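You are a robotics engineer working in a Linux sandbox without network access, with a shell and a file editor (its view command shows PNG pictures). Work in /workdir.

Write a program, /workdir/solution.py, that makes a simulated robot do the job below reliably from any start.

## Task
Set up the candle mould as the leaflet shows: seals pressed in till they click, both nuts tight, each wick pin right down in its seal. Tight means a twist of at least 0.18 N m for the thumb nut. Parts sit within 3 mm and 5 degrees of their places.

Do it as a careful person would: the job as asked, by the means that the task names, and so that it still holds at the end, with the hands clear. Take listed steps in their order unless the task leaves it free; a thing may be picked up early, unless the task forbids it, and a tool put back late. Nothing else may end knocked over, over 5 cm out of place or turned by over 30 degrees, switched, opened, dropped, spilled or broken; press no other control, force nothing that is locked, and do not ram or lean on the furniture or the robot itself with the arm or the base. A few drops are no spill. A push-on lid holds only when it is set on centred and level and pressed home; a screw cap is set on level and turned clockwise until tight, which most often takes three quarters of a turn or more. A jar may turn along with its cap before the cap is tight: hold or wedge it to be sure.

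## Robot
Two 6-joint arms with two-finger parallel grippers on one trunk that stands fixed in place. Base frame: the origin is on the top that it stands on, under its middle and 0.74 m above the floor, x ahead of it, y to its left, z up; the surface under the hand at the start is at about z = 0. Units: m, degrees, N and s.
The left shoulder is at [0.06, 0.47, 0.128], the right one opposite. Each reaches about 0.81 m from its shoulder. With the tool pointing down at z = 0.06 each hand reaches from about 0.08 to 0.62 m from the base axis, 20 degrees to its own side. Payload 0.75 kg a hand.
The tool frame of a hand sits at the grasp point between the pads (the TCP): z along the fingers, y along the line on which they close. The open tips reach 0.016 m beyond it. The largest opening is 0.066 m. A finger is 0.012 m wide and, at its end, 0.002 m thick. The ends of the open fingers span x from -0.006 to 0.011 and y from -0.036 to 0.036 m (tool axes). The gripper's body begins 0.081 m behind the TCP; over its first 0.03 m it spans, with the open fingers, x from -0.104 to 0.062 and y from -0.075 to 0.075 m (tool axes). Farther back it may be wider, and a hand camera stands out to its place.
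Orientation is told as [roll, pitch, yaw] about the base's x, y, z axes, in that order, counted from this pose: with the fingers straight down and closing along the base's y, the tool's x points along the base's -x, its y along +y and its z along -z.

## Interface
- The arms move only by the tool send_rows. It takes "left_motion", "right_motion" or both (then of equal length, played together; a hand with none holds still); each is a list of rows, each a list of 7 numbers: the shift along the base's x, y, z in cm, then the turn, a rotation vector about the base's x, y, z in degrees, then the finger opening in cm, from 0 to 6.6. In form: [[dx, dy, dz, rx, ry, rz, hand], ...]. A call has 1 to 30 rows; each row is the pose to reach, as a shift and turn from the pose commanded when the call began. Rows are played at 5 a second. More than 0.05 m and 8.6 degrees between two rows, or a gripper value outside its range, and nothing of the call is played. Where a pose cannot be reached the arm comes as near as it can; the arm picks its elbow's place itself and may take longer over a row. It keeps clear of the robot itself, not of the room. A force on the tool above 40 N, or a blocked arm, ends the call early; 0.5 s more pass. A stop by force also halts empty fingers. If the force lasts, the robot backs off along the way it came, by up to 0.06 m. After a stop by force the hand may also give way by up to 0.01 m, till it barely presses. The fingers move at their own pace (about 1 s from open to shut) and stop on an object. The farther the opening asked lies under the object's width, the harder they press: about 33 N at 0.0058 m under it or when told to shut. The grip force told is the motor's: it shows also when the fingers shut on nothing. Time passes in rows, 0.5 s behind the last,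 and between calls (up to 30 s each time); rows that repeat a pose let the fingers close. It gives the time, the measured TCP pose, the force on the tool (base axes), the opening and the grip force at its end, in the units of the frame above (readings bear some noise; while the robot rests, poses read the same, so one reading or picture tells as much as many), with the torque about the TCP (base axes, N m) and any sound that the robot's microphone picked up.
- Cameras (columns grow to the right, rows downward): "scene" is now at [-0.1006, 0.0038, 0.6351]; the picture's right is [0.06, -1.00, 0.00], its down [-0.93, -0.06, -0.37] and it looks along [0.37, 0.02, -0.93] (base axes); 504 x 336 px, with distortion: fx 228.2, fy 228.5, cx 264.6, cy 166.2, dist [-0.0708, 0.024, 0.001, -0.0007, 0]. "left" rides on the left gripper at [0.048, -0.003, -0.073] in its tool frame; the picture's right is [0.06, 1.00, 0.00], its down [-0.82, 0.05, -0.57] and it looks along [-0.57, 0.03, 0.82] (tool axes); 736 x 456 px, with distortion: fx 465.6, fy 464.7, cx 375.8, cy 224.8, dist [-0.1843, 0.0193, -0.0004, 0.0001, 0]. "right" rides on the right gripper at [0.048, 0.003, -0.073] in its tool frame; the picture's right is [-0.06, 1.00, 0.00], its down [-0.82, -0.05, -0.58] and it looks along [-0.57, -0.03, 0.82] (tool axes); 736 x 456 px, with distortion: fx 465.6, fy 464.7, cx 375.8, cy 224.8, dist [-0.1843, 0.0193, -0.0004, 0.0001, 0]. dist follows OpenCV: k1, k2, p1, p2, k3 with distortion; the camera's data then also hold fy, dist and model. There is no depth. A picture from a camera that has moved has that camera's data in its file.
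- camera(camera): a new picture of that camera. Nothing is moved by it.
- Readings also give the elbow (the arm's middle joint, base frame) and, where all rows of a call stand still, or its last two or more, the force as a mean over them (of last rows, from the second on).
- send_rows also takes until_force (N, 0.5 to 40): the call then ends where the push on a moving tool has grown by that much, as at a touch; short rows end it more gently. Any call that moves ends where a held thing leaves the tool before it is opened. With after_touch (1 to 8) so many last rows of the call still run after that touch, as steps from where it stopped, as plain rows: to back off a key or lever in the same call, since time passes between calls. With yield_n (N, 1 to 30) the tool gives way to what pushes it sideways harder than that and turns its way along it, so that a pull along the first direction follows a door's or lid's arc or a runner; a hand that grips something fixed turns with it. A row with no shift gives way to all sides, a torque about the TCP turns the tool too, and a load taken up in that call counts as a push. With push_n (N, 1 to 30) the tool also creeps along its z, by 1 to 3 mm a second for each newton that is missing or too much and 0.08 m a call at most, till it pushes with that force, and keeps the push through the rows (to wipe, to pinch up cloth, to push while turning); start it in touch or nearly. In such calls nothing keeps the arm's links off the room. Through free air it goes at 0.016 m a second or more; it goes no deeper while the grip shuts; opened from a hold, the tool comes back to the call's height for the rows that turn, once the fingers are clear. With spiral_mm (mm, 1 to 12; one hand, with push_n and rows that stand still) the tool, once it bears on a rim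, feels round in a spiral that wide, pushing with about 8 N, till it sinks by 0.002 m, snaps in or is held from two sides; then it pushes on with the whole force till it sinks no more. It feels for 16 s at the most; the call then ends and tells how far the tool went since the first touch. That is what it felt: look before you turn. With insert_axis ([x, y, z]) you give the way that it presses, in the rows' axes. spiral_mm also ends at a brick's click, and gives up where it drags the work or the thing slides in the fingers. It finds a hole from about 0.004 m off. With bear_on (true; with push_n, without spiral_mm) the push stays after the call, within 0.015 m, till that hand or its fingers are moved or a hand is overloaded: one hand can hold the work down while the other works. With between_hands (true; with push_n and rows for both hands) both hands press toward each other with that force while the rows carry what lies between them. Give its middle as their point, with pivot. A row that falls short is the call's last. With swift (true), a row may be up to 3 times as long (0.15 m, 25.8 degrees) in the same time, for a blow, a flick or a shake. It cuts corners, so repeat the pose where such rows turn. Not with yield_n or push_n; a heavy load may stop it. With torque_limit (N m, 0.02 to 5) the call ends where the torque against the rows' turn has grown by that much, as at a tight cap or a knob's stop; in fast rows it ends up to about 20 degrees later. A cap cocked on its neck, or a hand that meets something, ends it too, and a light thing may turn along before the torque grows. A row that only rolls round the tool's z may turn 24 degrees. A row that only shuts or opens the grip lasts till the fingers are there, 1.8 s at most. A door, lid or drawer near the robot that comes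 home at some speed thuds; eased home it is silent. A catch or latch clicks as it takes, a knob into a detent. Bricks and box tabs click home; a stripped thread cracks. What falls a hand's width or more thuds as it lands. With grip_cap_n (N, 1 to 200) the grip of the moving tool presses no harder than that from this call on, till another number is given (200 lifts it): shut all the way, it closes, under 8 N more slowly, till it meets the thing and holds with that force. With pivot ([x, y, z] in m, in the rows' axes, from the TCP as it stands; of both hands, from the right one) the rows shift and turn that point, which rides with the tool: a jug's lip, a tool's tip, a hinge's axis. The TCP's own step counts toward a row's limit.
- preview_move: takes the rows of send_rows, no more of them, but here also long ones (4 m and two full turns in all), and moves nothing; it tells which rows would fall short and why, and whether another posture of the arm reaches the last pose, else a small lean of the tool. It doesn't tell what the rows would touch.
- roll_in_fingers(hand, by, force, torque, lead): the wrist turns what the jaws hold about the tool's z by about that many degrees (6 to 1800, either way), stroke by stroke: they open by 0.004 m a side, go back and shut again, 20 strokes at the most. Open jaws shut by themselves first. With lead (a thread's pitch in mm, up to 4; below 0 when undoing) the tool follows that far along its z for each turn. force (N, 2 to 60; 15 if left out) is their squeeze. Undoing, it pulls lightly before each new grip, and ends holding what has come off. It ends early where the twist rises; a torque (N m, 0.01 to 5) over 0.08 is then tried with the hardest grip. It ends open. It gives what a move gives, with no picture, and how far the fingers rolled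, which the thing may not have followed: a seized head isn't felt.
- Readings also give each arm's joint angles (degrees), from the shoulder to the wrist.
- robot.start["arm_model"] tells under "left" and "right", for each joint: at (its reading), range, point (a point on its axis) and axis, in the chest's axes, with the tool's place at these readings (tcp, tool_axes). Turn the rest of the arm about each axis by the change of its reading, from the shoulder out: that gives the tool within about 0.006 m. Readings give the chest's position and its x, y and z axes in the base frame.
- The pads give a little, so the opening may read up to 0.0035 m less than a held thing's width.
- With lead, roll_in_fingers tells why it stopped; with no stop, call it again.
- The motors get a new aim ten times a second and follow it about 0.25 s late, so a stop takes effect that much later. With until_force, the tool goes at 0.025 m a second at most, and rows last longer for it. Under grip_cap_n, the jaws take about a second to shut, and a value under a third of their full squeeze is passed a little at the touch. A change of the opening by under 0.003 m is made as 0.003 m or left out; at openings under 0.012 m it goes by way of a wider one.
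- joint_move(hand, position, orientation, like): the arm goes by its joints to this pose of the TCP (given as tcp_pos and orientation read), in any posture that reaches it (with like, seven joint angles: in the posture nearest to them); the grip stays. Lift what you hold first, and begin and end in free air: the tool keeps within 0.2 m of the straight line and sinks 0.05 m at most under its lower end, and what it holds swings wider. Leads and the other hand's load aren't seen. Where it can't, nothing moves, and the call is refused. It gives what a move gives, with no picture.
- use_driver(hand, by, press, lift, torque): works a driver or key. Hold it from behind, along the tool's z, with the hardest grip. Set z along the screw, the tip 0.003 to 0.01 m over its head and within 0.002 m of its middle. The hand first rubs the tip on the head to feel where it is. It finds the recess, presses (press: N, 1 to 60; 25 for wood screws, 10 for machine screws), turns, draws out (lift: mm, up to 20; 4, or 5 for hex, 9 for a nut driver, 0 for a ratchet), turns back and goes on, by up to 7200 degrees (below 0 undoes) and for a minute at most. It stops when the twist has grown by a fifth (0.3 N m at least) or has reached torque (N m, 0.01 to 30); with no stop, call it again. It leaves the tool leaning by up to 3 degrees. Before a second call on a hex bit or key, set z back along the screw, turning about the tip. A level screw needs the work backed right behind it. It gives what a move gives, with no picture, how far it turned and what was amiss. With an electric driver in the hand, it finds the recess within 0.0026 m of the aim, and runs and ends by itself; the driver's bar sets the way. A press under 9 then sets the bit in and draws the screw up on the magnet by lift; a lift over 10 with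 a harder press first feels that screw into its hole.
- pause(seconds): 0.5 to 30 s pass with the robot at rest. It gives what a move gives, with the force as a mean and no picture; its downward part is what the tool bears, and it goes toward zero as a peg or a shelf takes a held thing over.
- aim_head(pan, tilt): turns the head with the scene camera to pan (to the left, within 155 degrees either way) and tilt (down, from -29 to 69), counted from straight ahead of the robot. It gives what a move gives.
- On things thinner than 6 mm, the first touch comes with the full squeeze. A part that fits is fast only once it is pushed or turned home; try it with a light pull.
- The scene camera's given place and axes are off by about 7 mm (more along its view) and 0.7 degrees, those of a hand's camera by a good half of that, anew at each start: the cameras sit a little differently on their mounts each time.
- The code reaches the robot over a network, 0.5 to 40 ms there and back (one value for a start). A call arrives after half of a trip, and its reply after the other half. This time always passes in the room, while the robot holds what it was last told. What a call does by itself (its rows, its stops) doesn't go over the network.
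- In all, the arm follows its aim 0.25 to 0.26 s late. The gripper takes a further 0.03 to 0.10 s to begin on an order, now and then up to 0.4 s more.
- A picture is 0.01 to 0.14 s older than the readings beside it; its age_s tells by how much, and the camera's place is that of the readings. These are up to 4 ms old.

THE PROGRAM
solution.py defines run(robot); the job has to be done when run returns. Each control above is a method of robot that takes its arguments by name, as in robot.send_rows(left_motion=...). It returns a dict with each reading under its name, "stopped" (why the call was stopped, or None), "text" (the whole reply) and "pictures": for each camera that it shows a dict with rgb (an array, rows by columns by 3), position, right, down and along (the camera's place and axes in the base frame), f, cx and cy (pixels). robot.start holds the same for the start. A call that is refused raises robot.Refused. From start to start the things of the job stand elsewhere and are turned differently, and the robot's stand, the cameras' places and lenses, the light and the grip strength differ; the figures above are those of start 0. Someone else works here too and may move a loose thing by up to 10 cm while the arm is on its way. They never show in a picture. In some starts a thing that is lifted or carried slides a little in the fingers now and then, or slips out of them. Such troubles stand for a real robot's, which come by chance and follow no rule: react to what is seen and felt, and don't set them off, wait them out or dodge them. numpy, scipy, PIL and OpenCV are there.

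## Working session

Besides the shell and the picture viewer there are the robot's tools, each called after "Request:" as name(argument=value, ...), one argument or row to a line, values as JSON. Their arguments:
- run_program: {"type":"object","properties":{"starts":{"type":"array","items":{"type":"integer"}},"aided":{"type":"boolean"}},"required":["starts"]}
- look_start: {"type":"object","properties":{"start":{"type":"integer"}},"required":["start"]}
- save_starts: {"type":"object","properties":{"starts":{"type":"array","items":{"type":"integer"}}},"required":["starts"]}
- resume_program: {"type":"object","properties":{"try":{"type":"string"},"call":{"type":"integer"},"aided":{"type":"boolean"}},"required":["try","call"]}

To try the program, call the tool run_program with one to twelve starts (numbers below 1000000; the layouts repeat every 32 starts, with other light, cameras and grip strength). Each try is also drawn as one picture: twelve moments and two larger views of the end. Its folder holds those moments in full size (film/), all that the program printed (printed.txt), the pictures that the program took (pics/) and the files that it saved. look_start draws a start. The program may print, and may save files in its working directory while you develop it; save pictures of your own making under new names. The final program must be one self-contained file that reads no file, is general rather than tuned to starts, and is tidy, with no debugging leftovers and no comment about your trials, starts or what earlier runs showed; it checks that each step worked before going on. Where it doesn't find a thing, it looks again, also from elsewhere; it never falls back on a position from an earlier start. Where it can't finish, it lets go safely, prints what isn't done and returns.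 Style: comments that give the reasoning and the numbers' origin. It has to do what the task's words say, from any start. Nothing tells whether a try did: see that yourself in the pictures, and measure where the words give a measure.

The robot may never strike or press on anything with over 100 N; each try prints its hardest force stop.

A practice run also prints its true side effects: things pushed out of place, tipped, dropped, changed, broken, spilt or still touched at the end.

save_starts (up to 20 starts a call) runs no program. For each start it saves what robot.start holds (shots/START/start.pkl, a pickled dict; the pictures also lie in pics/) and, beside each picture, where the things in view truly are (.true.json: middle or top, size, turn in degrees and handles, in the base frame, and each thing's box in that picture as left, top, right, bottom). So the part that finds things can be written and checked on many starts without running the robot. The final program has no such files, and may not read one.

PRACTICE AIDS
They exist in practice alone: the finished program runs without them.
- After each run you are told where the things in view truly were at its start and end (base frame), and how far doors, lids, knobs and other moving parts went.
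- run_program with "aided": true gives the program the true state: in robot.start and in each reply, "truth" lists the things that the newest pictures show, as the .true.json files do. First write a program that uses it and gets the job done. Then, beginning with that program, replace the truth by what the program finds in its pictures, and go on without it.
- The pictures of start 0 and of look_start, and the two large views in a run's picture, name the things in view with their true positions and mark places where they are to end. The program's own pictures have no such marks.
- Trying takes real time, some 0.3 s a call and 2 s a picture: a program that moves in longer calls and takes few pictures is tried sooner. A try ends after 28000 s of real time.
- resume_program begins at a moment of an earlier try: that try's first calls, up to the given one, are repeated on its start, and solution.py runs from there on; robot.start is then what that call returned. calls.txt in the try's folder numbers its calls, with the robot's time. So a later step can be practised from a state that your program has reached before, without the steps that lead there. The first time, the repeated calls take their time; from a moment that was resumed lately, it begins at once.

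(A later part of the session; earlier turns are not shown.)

```bash
cd /workdir && wc -l src/*.py && cat src/m2_shapes.py
```

```text
   194 src/m1_math.py
   296 src/m2_shapes.py
   251 src/m3_arm.py
   103 src/m4_plan.py
   325 src/m5_see.py
   110 src/m6_eyes.py
   144 src/m7_search.py
   316 src/m8_bench.py
   673 src/m9_job.py
  2412 total
# ---------------------------------------------------------------------------
# The kit. Sizes were measured in close-up pictures. A part's frame has its origin
# in the middle of its underside, z up, and x from the small mould to the large one.
# ---------------------------------------------------------------------------

SIZES = ("small", "medium", "large")
SOCKET_X = np.array([-56.1, -7.1, 50]) * MM
TUBE_R = np.array([16, 20, 24]) * MM
POST_X, POST_R, POST_TOP = 98 * MM, 4 * MM, 152 * MM
BASE_TOP = 20 * MM
FLANGE = 15 * MM
# Height of each part's underside in the finished mould.
SEAT_Z = {"seal": 15 * MM, "tube": 31 * MM, "pan": 101 * MM, "bridge": 123 * MM,
          "nut": 139 * MM, "pin": 26 * MM}


class Cylinder:
    def __init__(self, r, z0, z1, x=0.0):
        self.r, self.z0, self.z1, self.x = r, z0, z1, x

    def ring(self, r, z, n):
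        a = np.arange(n) * 2 * np.pi / n
        return np.c_[self.x + r * np.cos(a), r * np.sin(a), np.full(n, z)]

    def corners(self):
        return np.vstack([self.ring(self.r, z, 12) for z in (self.z0, self.z1)])

    def loop(self):
        """Points round the side, seen from above, and their outward normals."""
        P = self.ring(self.r, 0, int(self.r / (0.5 * MM)) + 8)
        return P, (P - (self.x, 0, 0)) / self.r

    def balls(self, step):
        """Rows of x, y, z, radius that cover the surface; a rod is a string of beads."""
        if self.r < 5 * MM:
            z = np.arange(self.z1 - self.r / 2, self.z0, -4 * MM)
            return np.c_[np.full(len(z), self.x), 0 * z, z, np.full(len(z), self.r)]
        rings = [(self.r, z) for z in np.arange(self.z1, self.z0, -step)]
        rings += [(r, self.z1) for r in np.arange(self.r - step, 0, -step)]
        P = np.vstack([self.ring(r, z, int(2 * np.pi * r / step) + 3) for r, z in rings])
        return np.c_[P, np.zeros(len(P))]

    def contains(self, P, grow):
        return ((np.hypot(P[:, 0] - self.x, P[:, 1]) < self.r + grow)
                & (P[:, 2] > self.z0 - grow) & (P[:, 2] < self.z1 + grow))

    def hides(self, P, eye, grow):
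        """Which sight lines from the points P to the eye pass through the solid. It is grown all
        round but at the top, so that what stands on it isn't hidden."""
        d, o = eye - P + 1e-12, P[:, :2] - (self.x, 0)
        a, b = (d[:, :2] ** 2).sum(1), (o * d[:, :2]).sum(1)
        disc = b * b - a * ((o * o).sum(1) - (self.r + grow) ** 2)
        root = np.sqrt(np.maximum(disc, 0))
        ta, tb = (self.z0 - grow - P[:, 2]) / d[:, 2], (self.z1 - grow / 5 - P[:, 2]) / d[:, 2]
        enter = np.maximum(np.maximum((-b - root) / a, np.minimum(ta, tb)), 0)
        leave = np.minimum(np.minimum((-b + root) / a, np.maximum(ta, tb)), 1)
        return (disc > 0) & (leave > enter)


class Box:
    def __init__(self, x, y, z, corner=1.5):
        """Ranges in millimetres, and how far the upright edges are rounded."""
        self.lo, self.hi = np.array([x, y, z], float).T * MM
        self.z0, self.z1, self.corner = self.lo[2], self.hi[2], corner * MM

    def loop(self):
        P, out = [], []
        for along, across in ((0, 1), (1, 0)):
            a, b = self.lo[along] + self.corner, self.hi[along] - self.corner
            t = np.linspace(a, b, min(int((b - a) / (3 * MM)) + 3, 36))
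            for level, sign in ((self.lo[across], -1), (self.hi[across], 1)):
                P.append(np.outer(t, np.eye(3)[along]) + level * np.eye(3)[across])
                out.append(np.tile(sign * np.eye(3)[across], (len(t), 1)))
        return np.vstack(P), np.vstack(out)

    def corners(self):
        return np.array(list(itertools.product(*zip(self.lo, self.hi))))

    def balls(self, step):
        axes = [np.linspace(a, b, int((b - a) / step) + 2) for a, b in zip(self.lo, self.hi)]
        P = np.array(list(itertools.product(*axes)))
        P = P[((P[:, :2] == self.lo[:2]).any(1) | (P == self.hi).any(1))]
        return np.c_[P, np.zeros(len(P))]

    def contains(self, P, grow):
        return ((P > self.lo - grow) & (P < self.hi + grow)).all(1)

    def hides(self, P, eye, grow):
        d = eye - P + 1e-12
        ta, tb = (self.lo - grow - P) / d, (self.hi + (grow, grow, -grow / 5) - P) / d
        return np.minimum(np.maximum(ta, tb).min(1), 1) > np.maximum(np.minimum(ta, tb).max(1), 0)


def solids_of(kind, r):
    if kind == "seal":
        return [Cylinder(r + 1 * MM, 0, FLANGE), Cylinder(r - 2.3 * MM, FLANGE, 27 * MM)]
    if kind == "tube":
        return [Cylinder(r, 0, 75 * MM)]
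    if kind == "base":
        return [Box((-115, 115), (-40, 40), (0, BASE_TOP / MM), 8)] + [
            Cylinder(POST_R, BASE_TOP, POST_TOP, s * POST_X) for s in (-1, 1)]
    return {"pan": [Box((-111, 111), (-29, 29), (0, 22))],
            "bridge": [Box((-110.8, 110.8), (-9, 9), (0, 16))],
            "nut": [Cylinder(14 * MM, 0, 16 * MM)],
            "pin": [Cylinder(1.5 * MM, 0, 113 * MM), Cylinder(7 * MM, 113 * MM, 133 * MM)],
            "block": [Box((-68, 68), (-15, 15), (0, 38))],
            # The leaflet with its prop; its frame leans with it, in the middle of its lower edge.
            "leaflet": [Box((-212, 212), (0, 165), (0, 308))]}[kind]


def hidden(P, eye, parts, grow=1.5 * MM):
    """Which of the points P the parts hide from the eye."""
    gone = np.zeros(len(P), bool)
    for part in parts:
        back = inverse(part.pose)
        for solid in part.solids:
            gone[~gone] = solid.hides(apply(back, P[~gone]), apply(back, eye), grow)
    return gone


def planes_of(points):
    return np.unique(np.round(ConvexHull(points).equations, 6), axis=0)


class Part:
    def __init__(self, kind, size=None, at=None):
        self.kind, self.size, self.pose = kind, size, at
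        self.r = TUBE_R[size] if kind in ("seal", "tube") else None
        self.name = f"{SIZES[size]} {kind}" if self.r else kind
        self.round = kind in ("seal", "tube", "nut", "pin")
        self.solids = solids_of(kind, self.r)
        self.balls = np.vstack([s.balls((18 if kind == "leaflet" else 7) * MM) for s in self.solids])
        self.corners = np.vstack([s.corners() for s in self.solids])
        self.height = self.corners[:, 2].max()
        # The point by which it is found: a pin's head, or else the middle.
        self.mark = UP * (123 * MM if kind == "pin" else self.height / 2)
        self.placed = self.held = False
        # How much of its width a seal keeps in the grip, and how far a nut has been screwed on.
        self.squash, self.turned = 1.0, 0.0

    def middle(self):
        return apply(self.pose, (0, 0, self.height / 2))

    def resting(self, tilt):
        """Its pose on the table when tipped by `tilt` degrees, with its mark over the origin."""
        R = about_y(tilt * DEG)
        return pose(R, (-R[0] @ self.mark, 0, -(self.corners @ R[2]).min()))


# ---------------------------------------------------------------------------
# Clearance
# ---------------------------------------------------------------------------

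# The gripper as convex pieces in the tool frame, drawn round it in pictures that the other
# hand took. A finger is given for the +y side, with y counted from its pad.
def finger_piece(*levels):
    return MM * np.array([(x, y, z) for xs, ys, z in levels for x in xs for y in ys], float)


FINGER_TIP = finger_piece(((-4, 9), (0, 3), 16), ((-6, 10), (6,), 9), ((-15, 16), (0, 13), -8))
FINGER = finger_piece(((-15, 16), (0, 13), -8), ((-29, 29), (3,), -41), ((-20, 20), (26,), -37),
                      ((-29, 29), (4, 26), -68))
GRIPPER_BODY = [Box((-28, 22), (-75, 75), (-96, -68)).corners(),       # rail
                Box((-40, 22), (-25, 25), (-190, -96)).corners(),      # motors
                Box((22, 62), (-11, 11), (-92, -70)).corners(),        # hand camera
                Box((-104, -40), (-23, 23), (-137, -90)).corners()]    # bracket opposite
OPEN = 66 * MM
AMPLE = 40 * MM
# On its way the arm strays from the planned path by up to a centimetre.
MARGIN = 18 * MM


class Body:
    """What rides on the wrist: the gripper at some opening and perhaps a held part."""
    cache = {}

    def __init__(self, opening, held=None, grasp=None):
        key = round(opening / MM)
        if key not in self.cache:
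            pieces = [(piece + (0, key * MM / 2, 0)) * (1, side, 1)
                      for piece in (FINGER_TIP, FINGER) for side in (1, -1)] + GRIPPER_BODY
            self.cache[key] = pieces, [planes_of(p) for p in pieces]
        pieces, planes = self.cache[key]
        if held is not None:
            load = [apply(inverse(grasp), s.corners()) for s in held.solids]
            pieces, planes = pieces + load, planes + [planes_of(p) for p in load]
        self.corners, self.planes = np.vstack(pieces), np.vstack(planes).astype(np.float32)
        self.starts = np.cumsum([0] + [len(p) for p in planes[:-1]])
        self.lo, self.hi = self.corners.min(0) - AMPLE, self.corners.max(0) + AMPLE


class Room:
    """The table and everything on it, as a cloud of small balls."""

    def __init__(self, parts, extra=(), floor=0.0):
        """Everything below `floor` counts as solid."""
        self.floor = floor
        clouds = [np.c_[apply(p.pose, p.balls[:, :3]), p.balls[:, 3]] for p in parts]
        # The robot's own camera pole and arm bases. The controller refuses poses near them,
        # so they are drawn generously.
        z = np.arange(0, 0.7, 0.015)
        clouds.append(np.c_[-0.02 - 0.1 * z, 0 * z, z, np.where(z < 0.03, 0.06, 0.045)])
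        for shoulder in SHOULDER.values():
            foot = Cylinder(0.11, 0, 0.025).balls(0.015)
            clouds += [foot + (*shoulder[:2], 0, 0.005), [(*shoulder[:2], 0.06, 0.075)]]
        balls = np.vstack(clouds + list(extra))
        self.centres, self.radii = balls[:, :3].T.astype(np.float32), balls[:, 3].astype(np.float32)
        self.tall = balls[balls[:, 2] + balls[:, 3] > 0.07][::2]

    def clearance(self, arm, q, body):
        """Smallest gap between the arm and the room, counted up to AMPLE."""
        points, _, tool = skeleton(arm.shoulder, q)
        least = min(AMPLE, apply(tool, body.corners)[:, 2].min() - self.floor)
        back = inverse(tool).astype(np.float32)
        local = back[:3, :3] @ self.centres + back[:3, 3:]
        near = ((local + self.radii > body.lo[:, None]) & (local - self.radii < body.hi[:, None])).all(0)
        if near.any():
            d = body.planes[:, :3] @ local[:, near] + body.planes[:, 3:]
            d = np.min([piece.max(0) for piece in np.split(d, body.starts[1:])], axis=0)
            least = min(least, (d - self.radii[near]).min())
        # The forearm, as a capsule of 4 cm from elbow to wrist.
        elbow, along = points[2], points[4] - points[2]
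        rel = self.tall[:, :3] - elbow
        rel -= np.clip(rel @ along / (along @ along), 0, 1)[:, None] * along
        return float(min(least, (np.sqrt((rel * rel).sum(1)) - self.tall[:, 3]).min() - 0.04))

    def passable(self, arm, a, b, body, margin):
        """Whether the straight way in joint space keeps the margin. Each step is no longer
        than the gap just found allows."""
        sweep = np.abs(b - a) @ (0.7, 0.7, 0.55, 0.3, 0.3, 0.14) + 1e-9
        s = 0.0
        while s < 1:
            free = self.clearance(arm, a + s * (b - a), body)
            if free < margin:
                return False
            s += max(free - margin / 2, 3 * MM) / sweep
        return True

    def way_up(self, arm, q, body):
        """Joint angles a centimetre apart, from q straight up to where the arm is clear."""
        path, gaps, tool = [q], [self.clearance(arm, q, body)], arm.tool(q)
        while gaps[-1] < MARGIN and len(path) < 16:
            q = arm.reach(raised(tool, 0.01 * len(path)))
            if q is None or np.abs(q - path[-1]).max() > 0.3:
                break
            path.append(q)
            gaps.append(self.clearance(arm, q, body))
        return path[:np.argmax(np.array(gaps) - 0.2 * MM * np.arange(len(gaps))) + 1]

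    def has_space(self, shape, at):
        """Whether a shape, given by its corners, would be 3 cm from everything else, seen from above."""
        local = apply(inverse(at), self.centres.T)
        outside = np.maximum(shape.min(0) - local, local - shape.max(0))[:, :2]
        return (outside.max(1) - self.radii).min() > 0.03

    def route(self, arm, start, goal, body, margin):
        """Joint waypoints from start to goal: the shortest way over a small road map of poses
        above and behind both ends. Ends that are themselves tight are left and entered with
        a margin to match."""
        nodes = [start, goal]
        for q in (start, goal):
            M = arm.tool(q)
            inward = arm.shoulder[:3, 3] - M[:3, 3]
            inward = np.r_[inward[:2], 0] / norm(inward[:2])
            for up, back in itertools.product((0.03, 0.07, 0.13, 0.2), (0, 0.05, 0.12)):
                for way in (inward, np.array([-1.0, 0, 0]))[:2 if back else 1]:
                    nodes.append(arm.reach(shifted(M, way * back + (0, 0, up))))
            # Leaning the whole arm back lifts the hand even where going straight up is out of range.
            nodes += [q - (0, back * DEG, 0, 0, 0, 0) for back in (5, 12, 22) if q[1] > (back - 55) * DEG]
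            for roll in (q[5], (start[5] + goal[5]) / 2):
                nodes.append(np.r_[q[0], np.array([-20, 90, 0, 100]) * DEG, roll])
        nodes = [q for q in nodes if q is not None]
        free = [self.clearance(arm, q, body) for q in nodes]
        places = [arm.tool(q)[:3, 3] for q in nodes]
        queue, reached = [(0.0, 0.0, [0])], set()
        length = lambda i, j: norm(places[i] - places[j]) + 0.05 * np.abs(nodes[i] - nodes[j]).max()
        while queue:
            _, cost, path = heapq.heappop(queue)
            j = path[-1]
            if j in reached:
                continue
            if len(path) > 1:
                i = path[-2]
                need = min(margin, min(free[i], free[j]) - 2 * MM)
                if need < margin - 2 * MM and length(i, j) > 0.15:
                    continue
                if not self.passable(arm, nodes[i], nodes[j], body, need):
                    continue
            if j == 1:
                return [nodes[k] for k in path]
            reached.add(j)
            for k in range(1, len(nodes)):
                if k not in reached and (k == 1 or free[k] > margin):
                    step = cost + length(j, k) + 0.02
                    heapq.heappush(queue, (step + length(k, 1), step, path + [k]))
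        return None
```

```bash
cd /workdir && cat src/m9_job.py
```

```text
# ---------------------------------------------------------------------------
# The job
# ---------------------------------------------------------------------------

# For each kind: the height of its underside where it can first touch the mould, the height at
# which it is let go, and the push in N that seats it. A nut comes to rest where the thread
# begins. A pin is let go 14 mm high, where the fingers still clear the bridge, and then pushed down.
WAY_IN = {"seal": (BASE_TOP, SEAT_Z["seal"], 6), "tube": (43 * MM, SEAT_Z["tube"], 8),
          "pan": (POST_TOP, SEAT_Z["pan"], 6), "bridge": (POST_TOP, SEAT_Z["bridge"], 6),
          "nut": (POST_TOP, 146.5 * MM, 2), "pin": (139 * MM, 40 * MM, 0)}
LIFT = 45 * MM
HOVER = 15 * MM
# A part is set down on the table by aiming this high and pressing; the soft joints give the rest.
LANDING = 2 * MM
# How far to the side a leaning gripper reaches from its fingertips.
ELBOW_ROOM = 0.16
# Six turns of 1.25 mm bring a nut down on the bridge. One nut alone would lever the stack up and
# prise the seals out, so the two are tightened by turns, through these twists in N m. They are
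# readings, which include 0.05 of the wrist's friction; the third thus gives the 0.18 asked for,
# and the last a margin, if the pads don't slip first (at 0.33 to 0.45, by the grip's strength).
NUT_PITCH = 1.25 * MM
NUT_TWISTS = (0.12, 0.18, 0.24, 0.3)
WIDEST_ROLL = 160 * DEG
# Where to aim, in mm, when a part has failed to go in. x is the way that the hand's camera
# looks, along which it judges least well.
SECOND_AIMS = [(0, 0), (0, 0), (1.2, 0), (-1.2, 0), (0, 0), (0, 1.2), (0, -1.2), (2.5, 0), (-2.5, 0)]


def nut_height(nut):
    return WAY_IN["nut"][1] - NUT_PITCH * nut.turned / (2 * np.pi)


class NutHold:
    """A hand at a nut on its post. `axis` is where the post stands as this arm reckons, `rolls` the
    range of the last joint that keeps clear of the other hand."""

    def __init__(self, arm, nut, axis, rolls):
        self.arm, self.nut, self.axis, self.rolls, self.twist = arm, nut, axis, rolls, 0.0

    def loosen_grip(self):
        """The twist is taken off the wrist before the fingers open."""
        if self.arm.opening == 0:
            self.arm.roll(-self.arm.lag()[5])
            self.arm.set_fingers(38 * MM)

    def grip_anew(self):
        """The fingertips stay 3.5 mm above the nut's underside, and so above the bridge."""
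        arm, height = self.arm, self.nut.pose[2, 3]
        q = joints_for(arm.shoulder, pose(FINGERS_DOWN, (*self.axis, height + 19.5 * MM)))
        self.loosen_grip()
        # Swinging back, the open fingers only have to miss the nut and the bridge.
        arm.settle(arm.tool(np.r_[q[:5], arm.q()[5]]), (0, 0, 10 * MM), 0.8 * MM + 0.3 * (height - SEAT_Z["nut"]))
        arm.roll(self.rolls[0] - arm.q()[5])
        arm.settle(arm.tool(np.r_[q[:5], arm.q()[5]]), (0, 0, 10 * MM), 0.6 * MM)
        arm.set_fingers(0)
        if abs(arm.read("opening") - 26.5 * MM) > 3 * MM:
            raise Trouble("the fingers did not close on the nut")

    def turn(self, angle, **options):
        """Turns by the angle, or as far as the wrist goes. Returns False if it was stopped."""
        arm, nut = self.arm, self.nut
        if arm.opening > 0 or arm.q()[5] > self.rolls[1] - 12 * DEG:
            self.grip_anew()
        begun = arm.q()[5]
        free = arm.roll(min(angle, self.rolls[1] - begun), **options)
        nut.turned += arm.q()[5] - begun
        nut.pose[2, 3] = max(nut_height(nut), SEAT_Z["nut"])
        NOTE("stroke", arm.hand, nut_height(nut), nut.turned, arm.read("torque"), arm.read("opening"))  # DEV
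        if nut_height(nut) < SEAT_Z["nut"] - 2 * MM:
            raise Trouble("a nut does not get tight")
        return free

    def run_down(self, above):
        """One long stroke toward a height above the bridge. Returns False if the nut is there
        already or meets resistance."""
        way = (nut_height(self.nut) - SEAT_Z["nut"] - above) / NUT_PITCH * 2 * np.pi
        return way > 10 * DEG and self.turn(way, torque_limit=0.2)

    def tighten(self, step):
        if not self.run_down(0.3 * MM):
            self.turn(step)
            # A reading's noise is 0.03 N m, so it is smoothed.
            self.twist += (-self.arm.tool(self.arm.q_read())[:3, 2] @ self.arm.read("torque") - self.twist) / 2


class Plan:
    """pick is None for a part already in hand. If not final, place is a spot on the table at
    which the part changes hands or grips."""

    def __init__(self, cost, pick, place, final):
        self.cost, self.pick, self.place, self.final = cost, pick, place, final


class Job(Bench):

    def __init__(self, robot):
        super().__init__(robot)
        # An extra cost for each (part, arm, lean) that has been tried, so that no plan repeats for ever.
        self.shunned = collections.Counter()
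        self.verdicts = {}

    # ----- planning

    def allowed(self, station):
        """The controller keeps the arm off the robot by rules of its own, so it is asked."""
        if station.key not in self.verdicts:
            self.make_way_for(station.arm)
            self.verdicts[station.key] = station.arm.allows(station.arm.reach(station.tool))
        return self.verdicts[station.key]

    def free_spots(self, part, tilt, room, goal):
        """Poses at which the part could be set down with this tilt, those on its way to the goal first.
        A fallen part is left room for the leaning hand."""
        places, stance = TABLE[::14, ::14][self.area[::14, ::14]], part.resting(tilt)
        for other in self.standing(part):
            if tilt_of(other.pose) > 45 * DEG:
                places = places[np.linalg.norm(places - apply(other.pose, other.mark), axis=1) > ELBOW_ROOM]
        detour = [norm(p - part.pose[:3, 3]) + 1.5 * norm(p - goal[:3, 3]) for p in places]
        for place in places[np.argsort(detour)]:
            for yaw in [0] if part.round and not tilt else range(0, 360, 30):
                if place[0] > 0.08 and room.has_space(apply(stance, part.corners), upright(*place[:2], yaw * DEG)):
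                    yield upright(*place[:2], yaw * DEG) @ stance

    def plan(self, part, x, aside=False):
        """The easiest way to get the part to its seat, x along the base."""
        entry, release, _ = WAY_IN[part.kind]
        goal, room = self.base.pose @ upright(x, 0, 0, release), self.room(part)

        def usable(hands, at, rise, taking):
            found = {(arm, grip): best_station(arm, grip, part, at, room, grip.wide if taking else grip.loose, rise)
                     for arm, grip in hands}
            for (arm, grip), station in found.items():
                if station:
                    station.cost += self.shunned[part, arm, grip.lean]
            return {hand: station for hand, station in found.items() if station and self.verdicts.get(station.key, True)}

        def pairs(picks, places, final):
            return sorted((Plan(hand[1].cost + place.cost + (picks[hand].cost if picks[hand] else 0), picks[hand], place, final)
                           for hand, place in places.items() if hand in picks), key=lambda plan: plan.cost)

        def holds(hands):
            held = {(arm, arm.grip): None for arm in self.arms if arm.load is part}
            return held or usable(hands, part.pose, LIFT, True)

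        def onward(spot):
            """The costs of the ways from a spot to the seat."""
            if part.kind == "pin" or not lying(spot):
                return [plan.cost for plan in pairs(usable(seats, spot, LIFT, True), seats, True)]
            righting = [grip for grip in turning_grips(part) if abs(grip.lean) <= 60]
            return [10 + pick.cost for pick in usable(itertools.product(self.arms, righting), spot, LIFT, True).values()]

        def relays(picks, tilt):
            picks, found = {hand: pick for hand, pick in picks.items() if abs(abs(hand[1].lean) - tilt) <= 60}, []
            for spot in self.free_spots(part, tilt, room, goal) if picks else []:
                rest = onward(spot)
                for plan in pairs(picks, usable(picks, raised(spot, LANDING), LIFT, False), False)[:3] if rest else []:
                    plan.cost += min(rest) + 5
                    found.append(plan)
                if len(found) > 20:
                    break
            return found

        rise = entry - release + HOVER
        seats = usable(itertools.product(self.arms, grips_of(part)), goal, rise, False)
        picks = holds(seats)
        plans = [] if aside else pairs(picks, usable(picks, goal, rise, False) if part.held else seats, True)
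        # A cost over 10 means gaps of a few millimetres; a change of grip is safer than that.
        if not (plans and (plans[0].cost < 10 or part.kind == "pin")):
            seats = dict(sorted(seats.items(), key=lambda item: item[1].cost + item[0][1].cost)[:8])
            fallen = tilt_of(part.pose) > 45 * DEG and part.kind in FALLEN
            grips = turning_grips(part) if fallen and part.kind != "pin" else grips_of(part, relay=True)
            picks = holds(itertools.product(self.arms, grips))
            more = [] if part.kind == "pin" else relays(picks, 0)
            if fallen and min([plan.cost for plan in more], default=np.inf) > 20:
                more += relays(picks, FALLEN[part.kind][0][0])
            plans = sorted(plans + more, key=lambda plan: plan.cost)
        for plan in plans[:20]:
            if (plan.pick is None or self.allowed(plan.pick)) and self.allowed(plan.place):
                return plan
        raise NoGrip(f"no grip gets the {part.name} to its seat")

    # ----- taking up

    def lookout(self, pick):
        """Above the part and, if the fingers lean forward, back far enough for the camera to see it."""
        arm, room = pick.arm, self.room()
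        pinch, backward = apply(pick.tool, PINCH), np.cross(pick.tool[:3, 1], -UP)
        options = []
        for up, back in itertools.product((LIFT, 0.065, 0.09), (0, 0.02, 0.04, 0.06)):
            tool = shifted(pick.tool, up * UP + back * backward)
            q, ray = arm.reach(tool), apply(inverse(tool @ arm.mount), pinch)
            if q is not None:
                # The picture's upper edge is at a slope of 0.5.
                unseen = max(-ray[1] / ray[2] - 0.25, 0)
                tight = max(10 * MM - room.clearance(arm, q, Body(pick.grip.wide)), 0)
                options.append((up + back + unseen + 20 * tight, q))
        return min(options, key=lambda option: option[0])[1]

    def measure(self, part, view, play=2):
        """The pose at which a close view shows a part, or None if it isn't there. Its height is
        taken as known within `play` millimetres."""
        found = []
        for flip in (0,) if part.round else (0, np.pi):
            seen = copy.copy(part)
            seen.pose = part.pose @ pose(about_z(flip))
            turning = 5 if lying(part.pose) else 0 if part.round else 3
            for spread in (sizes(9, 9, 1.5 * play, 0, 0, turning), np.zeros(6)):
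                frame = pose(p=apply(seen.pose, part.height * UP))
                fit = fit_parts(view, [seen], self.standing(part), frame, sizes(5, 5, play, 0, 0, turning), spread)
                seen.pose = fit.motion @ seen.pose
            found.append((fit.support, seen.pose))
            NOTE("measure", part.name, flip, fit.support, fit.count, seen.pose, part.pose)  # DEV
        support, at = max(found, key=lambda item: item[0])
        return at if support > BORNE_OUT else None

    def take(self, part, pick):
        arm, grip = pick.arm, pick.grip
        arm.opening = grip.wide
        self.go(arm, self.lookout(pick))
        seen, before = self.measure(part, self.look(arm)), part.pose
        if seen is None:
            self.find_again(part)
            raise Moved(f"the {part.name} was not where it had been seen")
        # A height that seems wrong is the arm's error, so it counts for this grip alone.
        part.pose = raised(seen, before[2, 3] - seen[2, 3])
        q = arm.reach(part.pose @ inverse(before) @ pick.tool)
        if q is None or norm(gap(before, seen)[3:]) > 1 or self.room(part).clearance(arm, q, Body(grip.wide)) < MM:
            raise Trouble(f"the {part.name} needs another grip")
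        at = seen @ inverse(before) @ pick.part_pose
        tool = at @ grip.pose
        arm.glide(raised(tool, LIFT))
        arm.move(arm.line(raised(tool, 12 * MM), 10 * MM) + arm.line(tool, 4 * MM, raised(tool, 12 * MM)))
        arm.settle(tool, PINCH, 0.7 * MM)
        arm.set_fingers(0)
        # The pads give by up to 3.5 mm, and a seal squashes by an eighth.
        short = grip.width - arm.read("opening")
        NOTE("grip", part.name, short, arm.read("grip_force"), at, arm.tool())  # DEV
        if not -2 * MM < short < 4 * MM + grip.width / 6 * (part.kind == "seal"):
            arm.set_fingers(grip.wide)
            self.withdraw(arm)
            last = part.middle()
            self.find_again(part)
            raise (Moved if norm(part.middle() - last) > 5 * MM else Trouble)(f"the fingers did not close on the {part.name}")
        arm.load, arm.grip, arm.grasp, part.held = part, copy.copy(grip), inverse(at) @ arm.tool(), True
        # A pin may wedge in its block, and a new grip frees it. So whatever stands in something
        # is drawn out in steps, each a pull of under 20 N.
        for height in (10 * MM, 21 * MM, 32 * MM) if apply(before, part.corners)[:, 2].min() > 2 * MM else ():
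            arm.glide(raised(tool, height), 4 * MM)
            if arm.tool()[2, 3] < tool[2, 3] + height - 7.5 * MM:
                self.let_go(arm, part.pose)
                self.withdraw(arm)
                raise Trouble(f"the {part.name} sticks")
        arm.glide(raised(tool, LIFT), 6 * MM)

    # ----- setting down

    def fit_grasp(self, arm, view):
        """How the part sits in the fingers: much as it was taken, unless it has clearly slid along
        the pads or swung about them."""
        part, tool = arm.load, arm.tool()
        if part.kind == "seal":
            part.squash = min(1, (arm.read("opening") + 0.5 * MM) / (2 * part.r - 5.4 * MM))
        swing = 0.7 if part.kind in ("seal", "tube") else 2
        found = []
        for bonus, sigma, spread in ((0.1, sizes(1.5, 1, 1.5, 1, swing, 1), sizes(3, 1.5, 3, 0, 0, 0)),
                                     (0.0, sizes(6, 1, 6, 1, 8, 1), sizes(12, 1.5, 12, 0, 16, 0))):
            part.pose = tool @ inverse(arm.grasp)
            for _ in range(1 + (not bonus)):
                fit = fit_parts(view, [part], [], tool @ pose(p=PINCH), sigma, spread)
                part.pose, spread = fit.motion @ part.pose, spread / 6
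            found.append((fit.support + bonus, part.pose))
            NOTE("grasp", part.name, fit.support, fit.count, untwist(inverse(tool @ pose(p=PINCH)) @ part.pose @ arm.grasp @ pose(p=PINCH)), part.pose)  # DEV
        support, part.pose = max(found, key=lambda item: item[0])
< truncated lines 274-361 >
...0.05, 0.4),
                        sizes(4, 4, 0, 0, 0, 1))
        NOTE("local", part.name, fit.support, fit.count, gap(frame, fit.motion @ frame))  # DEV
        seen = fit.support > BORNE_OUT and fit.count > 30
        if not seen and self.mould_is_gone():
            self.find_mould()
            raise Moved("the mould has been moved")
        at = (fit.motion if seen else np.eye(4)) @ place.part_pose
        at = at @ pose(p=MM * np.r_[SECOND_AIMS[misses % len(SECOND_AIMS)], 0])
        heard = len(self.link.sounds)
        down = self.lower(arm, at, entry - release, push)
        if part.kind == "seal":
            for harder in (16, 24) if down else ():
                if "snap" not in self.link.sounds[heard:]:
                    arm.press(at @ arm.grasp, -harder * UP)
                    NOTE("stage", part.name, -harder * MM, gap(at @ arm.grasp, arm.tool()), arm.read("force"))  # DEV
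            down = "snap" in self.link.sounds[heard:]
        if down and (part.kind != "nut" or self.start_thread(arm)):
            return True
        arm.glide(raised(at @ arm.grasp, place.rise), 6 * MM)
        return False

    # ----- the nuts

    def start_thread(self, arm):
        """Turns a nut that rests on its post by a third of a turn and tries it with a light pull.
        One that holds gives by 0.6 mm at most; a loose one rises by 2 to 7 mm, as the joints' friction lets it."""
        angle = min(120 * DEG, 165 * DEG - arm.aim[5])
        begun = arm.aim[5]
        free = arm.roll(angle, torque_limit=0.2)
        tool = arm.tool()
        arm.press(tool, 4 * UP)
        NOTE("pull", gap(tool, arm.tool())[:3], arm.read("force"))  # DEV
        holds = free and arm.tool()[2, 3] < tool[2, 3] + 1.2 * MM
        if arm.aim is None:
            arm.take_charge()
        if holds:
            arm.load.turned = angle
        else:
            arm.roll(begun - arm.aim[5])
        return holds

    def leave_on_post(self, arm, nut, x):
        """Runs a nut down to near the bridge now, while the other hand is away and the wrist has
        its whole range."""
        hold = NutHold(arm, nut, (arm.tool() @ inverse(arm.grasp))[:2, 3], (-WIDEST_ROLL, WIDEST_ROLL))
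        self.let_go(arm, self.base.pose @ upright(x, 0, 0, nut_height(nut)))
        nut.placed = True
        try:
            while hold.run_down(0.8 * MM):
                pass
        finally:
            hold.loosen_grip()
            self.withdraw(arm)

    def gauge(self, nut):
        """A nut whose thread took late stands higher than its turns tell, and the other would bear
        alone. A view shows that to 0.3 mm but may mistake an edge, so two have to agree."""
        high = list(itertools.takewhile(lambda excess: excess > 0.7 * MM, self.excess_heights(nut)))
        if len(high) == 2:
            nut.pose = raised(nut.pose, min(high))
            nut.turned = (WAY_IN["nut"][1] - nut.pose[2, 3]) / NUT_PITCH * 2 * np.pi

    def straddle(self, arm, nut):
        """Brings a hand's fingers round a nut, its bulky side turned from the other post."""
        outward = nut.pose[:2, 3] - self.base.pose[:2, 3]
        q = joints_for(arm.shoulder, pose(leaning(np.arctan2(outward[1], outward[0]), 0), nut.pose[:3, 3] + 45 * MM * UP))
        rolls = np.clip(q[5] + np.array([-100, 100]) * DEG, -WIDEST_ROLL, WIDEST_ROLL)
        arm.opening = 44 * MM
        self.drive(arm, np.r_[q[:5], np.clip(q[5], *rolls)])
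        seen = self.measure(nut, self.look(arm), 0.4)
        if seen is None:
            raise Trouble("a nut is not to be seen on its post")
        arm.glide(pose(arm.tool()[:3, :3], (*seen[:2, 3], nut.pose[2, 3] + 23 * MM)), 5 * MM)
        return NutHold(arm, nut, seen[:2, 3], rolls)

    def tighten_nuts(self):
        """Each hand takes a nut. Both are brought to each twist before either goes on to the next."""
        nuts = sorted((p for p in self.kit if p.kind == "nut"), key=lambda p: -p.pose[1, 3])
        for _ in range(3):
            holds = []
            try:
                for nut in nuts:
                    self.gauge(nut)
                self.make_way_for(self.arms[0])
                for arm, nut in zip(self.arms, nuts):
                    holds.append(self.straddle(arm, nut))
                for asked in NUT_TWISTS:
                    # From one twist to the next is about five steps; more at the end is slipping.
                    for _ in range(12 if asked == NUT_TWISTS[-1] else 200):
                        for hold in holds:
                            if hold.twist < asked:
                                hold.tighten((6 if asked == NUT_TWISTS[0] else 2) * DEG)
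                    NOTE("level", asked, [hold.twist for hold in holds])  # DEV
                if min(hold.twist for hold in holds) > NUT_TWISTS[-2]:
                    return
            except Trouble as trouble:
                print(f"nuts: {trouble}")
                NOTE("trouble", str(trouble))  # DEV
            finally:
                for hold in holds:
                    hold.loosen_grip()
                for hold in holds:
                    self.withdraw(hold.arm)
        raise Trouble("the nuts could not be tightened")

    # ----- checking

    def check_mould(self):
        if self.view_mould()[1] is None:
            self.find_mould()

    def excess_heights(self, part):
        """How much higher than its pose in the mould the part is, as seen from one place and then
        from another. A view that doesn't show it there gives nothing."""
        view = None
        for _ in range(2):
            view, displaced = self.view_mould(part, view)
            if displaced is None:
                self.find_mould()
                continue
            seen = copy.copy(part)
            seen.pose = displaced @ part.pose
            fit = fit_parts(view, [seen], self.standing(part), pose(p=seen.middle()), sizes(0.8, 0.8, 6, 0.3, 0.3, 0.3),
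                            sizes(1.5, 1.5, 12, 0, 0, 0))
            NOTE("seated", part.name, fit.support, fit.count, fit.x)  # DEV
            if fit.support > BORNE_OUT:
                yield fit.x[2]

    def poke(self, part, excess):
        """Pushes a part that stands high in the mould down with the shut fingertips, 3 mm at a time
        so as not to bear hard on it if it sticks."""
        room = self.room(part)
        options = [best_station(arm, poke, part, part.pose, room, 0, 25 * MM) for arm in self.arms for poke in pokes_of(part)]
        options = sorted(filter(None, options), key=lambda s: s.cost + s.grip.cost + norm(s.arm.tool()[:3, 3] - s.tool[:3, 3]) * 4)
        station = next((s for s in options[:6] if self.allowed(s)), None)
        if station is None:
            raise Trouble(f"no finger gets at the {part.name}")
        arm, above = station.arm, raised(station.tool, excess + 14 * MM)
        arm.opening = 0
        self.go(arm, arm.reach(above) if arm.reach(above) is not None else arm.reach(raised(station.tool, 25 * MM)))
        arm.settle(raised(station.tool, excess + 5 * MM), (0, 0, 16 * MM), 0.7 * MM)
        for height in [*np.arange(excess - 2 * MM, MM, -3 * MM), 0]:
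            arm.press(raised(station.tool, height), -2 * UP, 1.5 * MM)
            NOTE("poke", gap(station.tool, arm.tool()), arm.read("force"))  # DEV
            if arm.tool()[2, 3] > station.tool[2, 3] + height + 2.5 * MM:
                break
        arm.glide(above)

    def check_seat(self, part):
        """A pin mostly drops into the hole in its seal, but may stay on the funnel above it and
        then gets a push. Whatever still does not sit right counts as loose again."""
        excess = next(self.excess_heights(part), None)
        for _ in range(2):
            if part.kind == "pin" and excess is not None and excess > 1.8 * MM:
                self.poke(part, excess)
                excess = next(self.excess_heights(part), None)
        # Nothing can sit too low; a little of that is the error of a steep view.
        if excess is not None and -5 * MM < excess < 2.5 * MM:
            return
        part.placed = False
        if excess is None:
            self.find_again(part)
        else:
            part.pose = raised(part.pose, excess)
        raise Trouble(f"the {part.name} does not sit right")

    # ----- the leaflet's steps

    def seat(self, part, x):
        return self.base.pose @ upright(x, 0, 0, SEAT_Z[part.kind])

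    def recover(self, arm, x):
        """Looks for the held part if it has left the fingers; first in its seat, if it was over that."""
        self.link.call("pause", seconds=1.5)
        if arm.read("opening") > arm.grip.width * 0.6:
            return
        part, arm.load = arm.load, None
        part.pose, part.held, part.squash = arm.tool() @ inverse(arm.grasp), False, 1.0
        print(f"The {part.name} has slipped out of the fingers.")
        if norm(gap(part.pose, self.seat(part, x))[:2]) < 8 * MM:
            part.pose, part.placed = self.seat(part, x), True
        else:
            self.find_again(part)

    def leave_in_mould(self, arm, part, x):
        seat = self.seat(part, x)
        # A pin may not have gone all the way down.
        self.let_go(arm, raised(seat, 8 * MM * (part.kind == "pin")))
        part.placed = True
        try:
            self.withdraw(arm)
        finally:
            part.pose = seat

    def make_room_for(self, part):
        """Shifts the nearest loose neighbour of a part that no grip gets at."""
        distances = {p: norm(p.middle() - apply(part.pose, part.mark)) for p in self.kit
                     if p is not part and not p.placed and p.kind != "pin"}
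        for other in sorted(distances, key=distances.get):
            if distances[other] < ELBOW_ROOM:
                try:
                    plan = self.plan(other, SOCKET_X[other.size] if other.r else POST_X * (other.kind == "nut"), True)
                except NoGrip:
                    continue
                self.take(other, plan.pick)
                return self.put_down(plan.place)
        raise Lost(f"the {part.name} can't be got at")

    def install(self, part, x):
        misses, baffled, aside = 0, 0, False
        for _ in range(30):
            plan = None
            try:
                for arm in self.arms:
                    if arm.load:
                        self.recover(arm, x)
                    if arm.load and (arm.load is not part or baffled > 2):
                        baffled = 0
                        self.set_aside(arm)
                for missing in [p for p in self.kit if p.pose is None]:
                    self.find_again(missing)
                if baffled > 2:
                    baffled = 0
                    self.make_room_for(part)
                if not part.placed:
                    plan = self.plan(part, x, aside and part.held)
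                    NOTE("plan", part.name, plan.cost, plan.final, plan.place.arm.hand, plan.place.grip.lean, plan.place.part_pose)  # DEV
                    aside, baffled = False, 0
                    if plan.pick:
                        self.take(part, plan.pick)
                    if not plan.final:
                        self.put_down(plan.place)
                        self.shunned[part, plan.place.arm, plan.place.grip.lean] += 1
                        continue
                    if not self.put_in(plan.place, misses):
                        misses += 1
                        aside = misses % 4 == 0 and part.kind != "pin"
                        if misses % 2 == 0:
                            self.check_mould()
                        continue
                    (self.leave_on_post if part.kind == "nut" else self.leave_in_mould)(plan.place.arm, part, x)
                # A nut that has been screwed on has been tried by pulling on it.
                return part.turned or self.check_seat(part)
            except Lost:
                raise
            except Trouble as trouble:
                print(f"{part.name}: {trouble}")
                NOTE("trouble", str(trouble))  # DEV
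                if plan and not isinstance(trouble, (Moved, Askew)):
                    self.shunned[part, plan.place.arm, plan.place.grip.lean] += 3
                aside = isinstance(trouble, Askew)
                baffled += isinstance(trouble, NoGrip)
        raise Trouble(f"the {part.name} could not be put in")

    def easiest(self, jobs):
        costs = []
        for job in jobs if len(jobs) > 1 else []:
            try:
                costs.append(self.plan(*job).cost)
            except Trouble:
                costs.append(np.inf)
            if costs[-1] < 3:
                break
        return jobs[int(np.argmin(costs or [0]))]

    def step(self, kind):
        """One step of the leaflet. Within it, whatever is easiest goes first, which also makes
        room for the rest."""
        while True:
            loose = [p for p in self.kit if p.kind == kind and not p.placed]
            if not loose:
                return
            filled = [apply(inverse(self.base.pose), p.middle())[0] for p in self.kit if p.kind == kind and p.placed]
            empty = [x for x in {"nut": (-POST_X, POST_X), "pin": SOCKET_X[::-1]}.get(kind, (0,))
                     if all(abs(x - other) > 0.02 for other in filled)]
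            # The hand comes from the small end with the pins, so the far ones go in first.
            jobs = [(p, x) for p in loose for x in ([SOCKET_X[p.size]] if p.r else empty[:1 if kind == "pin" else 2])]
            self.install(*self.easiest(jobs))

    def set_aside(self, arm):
        """Puts what a hand still holds on the table, lying if it can't stand. The fingertips reach
        4 mm beyond a pin's head."""
        part, room = arm.load, self.room()
        tilt = FALLEN[part.kind][0][0] if part.kind == "pin" or abs(arm.grip.lean) > 60 else 0
        for spot in itertools.islice(self.free_spots(part, tilt, room, arm.tool()), 200):
            at = raised(spot, LANDING + 4 * MM * (part.kind == "pin"))
            place = best_station(arm, arm.grip, part, at, room, arm.grip.loose, LIFT)
            if place and self.allowed(place):
                return self.put_down(place)
        raise Trouble(f"there is no place to put the {part.name} down")

    def clear_hands(self):
        for arm in self.arms:
            try:
                if arm.load:
                    self.set_aside(arm)
                self.park(arm)
            except Trouble as trouble:
                print(f"The {arm.hand} hand is not clear: {trouble}.")


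def run(robot):
    job = Job(robot)
    steps = ["survey", "seal", "tube", "pan", "bridge", "nut", "tightening", "pin"]
    try:
        while steps:
            {"survey": job.survey, "tightening": job.tighten_nuts}.get(steps[0], lambda: job.step(steps[0]))()
            steps.pop(0)
        print("The mould is set up.")
    except Trouble as trouble:
        print(f"Stopped: {trouble}. Steps not done: {', '.join(steps)}.")
    job.clear_hands()
```

```bash
cd /workdir && cat src/m4_plan.py
```

```text
# ---------------------------------------------------------------------------
# Choosing a grip
# ---------------------------------------------------------------------------

# Where the pads bear on a thing, in the tool frame: on the fingers' middle line, 8 mm from the tips.
PINCH = np.array([2.5, 0, 8]) * MM


class Grip:
    """A way to hold a part: the tool's pose in the part's frame and the width between the pads."""

    def __init__(self, at, azimuth, lean, width, cost, spare=16 * MM):
        R = leaning(azimuth * DEG, lean * DEG)
        self.pose = pose(R, np.array(at) * MM - R @ PINCH)
        self.lean, self.width, self.cost = lean, width, cost
        self.wide = min(OPEN, width + spare)
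        self.loose = min(OPEN, width + 7 * MM)


def pokes_of(part):
    """The shut fingertips, 8 mm beyond the pinch, on the middle of a part's top."""
    return [Grip(part.height / MM * UP - 8 * leaning(0, lean * DEG)[:, 2], 0, lean, 0, (lean / 20) ** 2)
            for lean in range(-20, 21, 10)]


def grips_of(part, relay=False):
    """Grips by which the part can go into the mould. relay adds those that only serve to shift it."""
    if part.kind == "seal":
        return [Grip((0, 0, 24.5), 0, lean, 2 * part.r - 4.6 * MM, (lean / 50) ** 2)
                for lean in range(-50, 61, 10)]
    if part.kind == "tube":
        return [Grip((0, 0, 60), 0, lean, 2 * part.r, (lean / 50) ** 2) for lean in range(-50, 51, 10)]
    if part.kind == "nut":
        # To be turned, it has to be on the last joint's axis.
        return [Grip((0 if lean else -PINCH[0] / MM, 0, 11.5), 0, lean, 28 * MM, (lean / 50) ** 2)
                for lean in (range(-30, 31, 10) if relay else [0])]
    if part.kind == "pin":
        # A lying one is pinched above its axis, or the fingertips would meet the table.
        leans = [side * lean for lean in range(60, 121, 15) for side in (1, -1)] if relay else (-70, -65, -60, -55)
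        return [Grip((-5 * np.sign(lean) * lying(part.pose), 0, 122), 0, lean, 14 * MM,
                     0 if relay else ((lean + 62) / 15) ** 2) for lean in leans]
    width, z = (58 * MM, 13) if part.kind == "pan" else (18 * MM, 11.5)
    grips = [Grip((x, 0, z), azimuth, lean, width, (lean / 30) ** 2 + (x / 25) ** 2)
             for x in (range(-45, 46, 15) if relay else (-15, 0, 15))
             for azimuth in (0, 180) for lean in range(-40 if relay else -20, 41 if relay else 21, 10)]
    if relay and part.kind == "pan":
        # Across one of the two end compartments, which lets the tool lean the other way.
        grips += [Grip((x, 0, 20), azimuth, lean, 26.5 * MM, 4 + (lean / 30) ** 2, 12 * MM)
                  for x in (-97.7, 97.7) for azimuth in (90, -90) for lean in range(-30, 31, 10)]
    return grips


def turning_grips(part):
    """Grips round the widest place of a fallen seal, tube or nut. Taken with the fingers leaning
    one way and set down with them leaning the other, it makes a quarter turn: from lying to upright
    (leans about 45 degrees) or from upside down to lying (135). At 90 it is only shifted. The pinch
    stays 12.5 mm from an end that is on the table, so that the fingertips clear it."""
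    best, grips = {"seal": 8, "tube": 45, "nut": 10.5}[part.kind], []
    for lean in (*range(35, 61, 5), 75, 90, 105, *range(125, 146, 5)):
        z = max(best, 12.5) if lean <= 60 else min(best, part.height / MM - 12.5) if lean > 120 else best
        grips += [Grip((0, 0, z), 0, side * lean, 2 * part.solids[0].r, 0) for side in (1, -1)]
    return grips


def likenesses(part, at):
    """The poses in which the part looks as it does at `at`, with its y, the way the fingers close, level."""
    poses = [at @ pose(about_z(spin * DEG)) for spin in range(0, 360, 360 if not part.round else 180 if lying(at) else 6)]
    if part.kind == "tube" and lying(at):
        poses += [M @ pose(about_y(np.pi), part.height * UP) for M in poses]
    return poses


class Station:
    """The arm at a part's place with a given grip: where it takes the part up or sets it down."""

    def __init__(self, arm, grip, part_pose, rise, cost):
        self.arm, self.grip, self.part_pose, self.rise, self.cost = arm, grip, part_pose, rise, cost
        self.tool = part_pose @ grip.pose
        self.key = (arm, *self.tool.round(3).flat)


def best_station(arm, grip, part, at, room, opening, rise):
    """The best way, if there is one, to bring this grip to a part at the pose `at`, coming
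    straight down from `rise` above."""
    comfort = np.array([3, 5, 15, 50, 20, 12]) * DEG
    reachable = []
    for spun in likenesses(part, at):
        low = arm.reach(spun @ grip.pose)
        high = None if low is None else arm.reach(raised(spun @ grip.pose, rise))
        if high is not None and np.abs(high - low).max() < 1:
            strain = np.maximum(1 - np.minimum(leeway(arm.hand, low), leeway(arm.hand, high)) / comfort, 0)
            reachable.append((2 * strain @ strain + 0.05 * low[5] ** 2, spun, low, high))
    best, body = None, Body(opening)
    for effort, spun, low, high in sorted(reachable, key=lambda way: way[0]):
        if best and best.cost < effort + 0.1:
            break
        tight = room.clearance(arm, low, body)
        # Being close from above is harmless, so the sideways gap is taken a little higher.
        side = room.clearance(arm, low + (high - low) * min(1, 12 * MM / rise), body) if tight > 1.5 * MM else 0
        cost = effort + max(2 - side / (10 * MM), 0) ** 2 * 2 + max(1 - tight / (3 * MM), 0)
        if side > 4 * MM and not (best and best.cost < cost):
            best = Station(arm, grip, spun, rise, cost)
    return best
```

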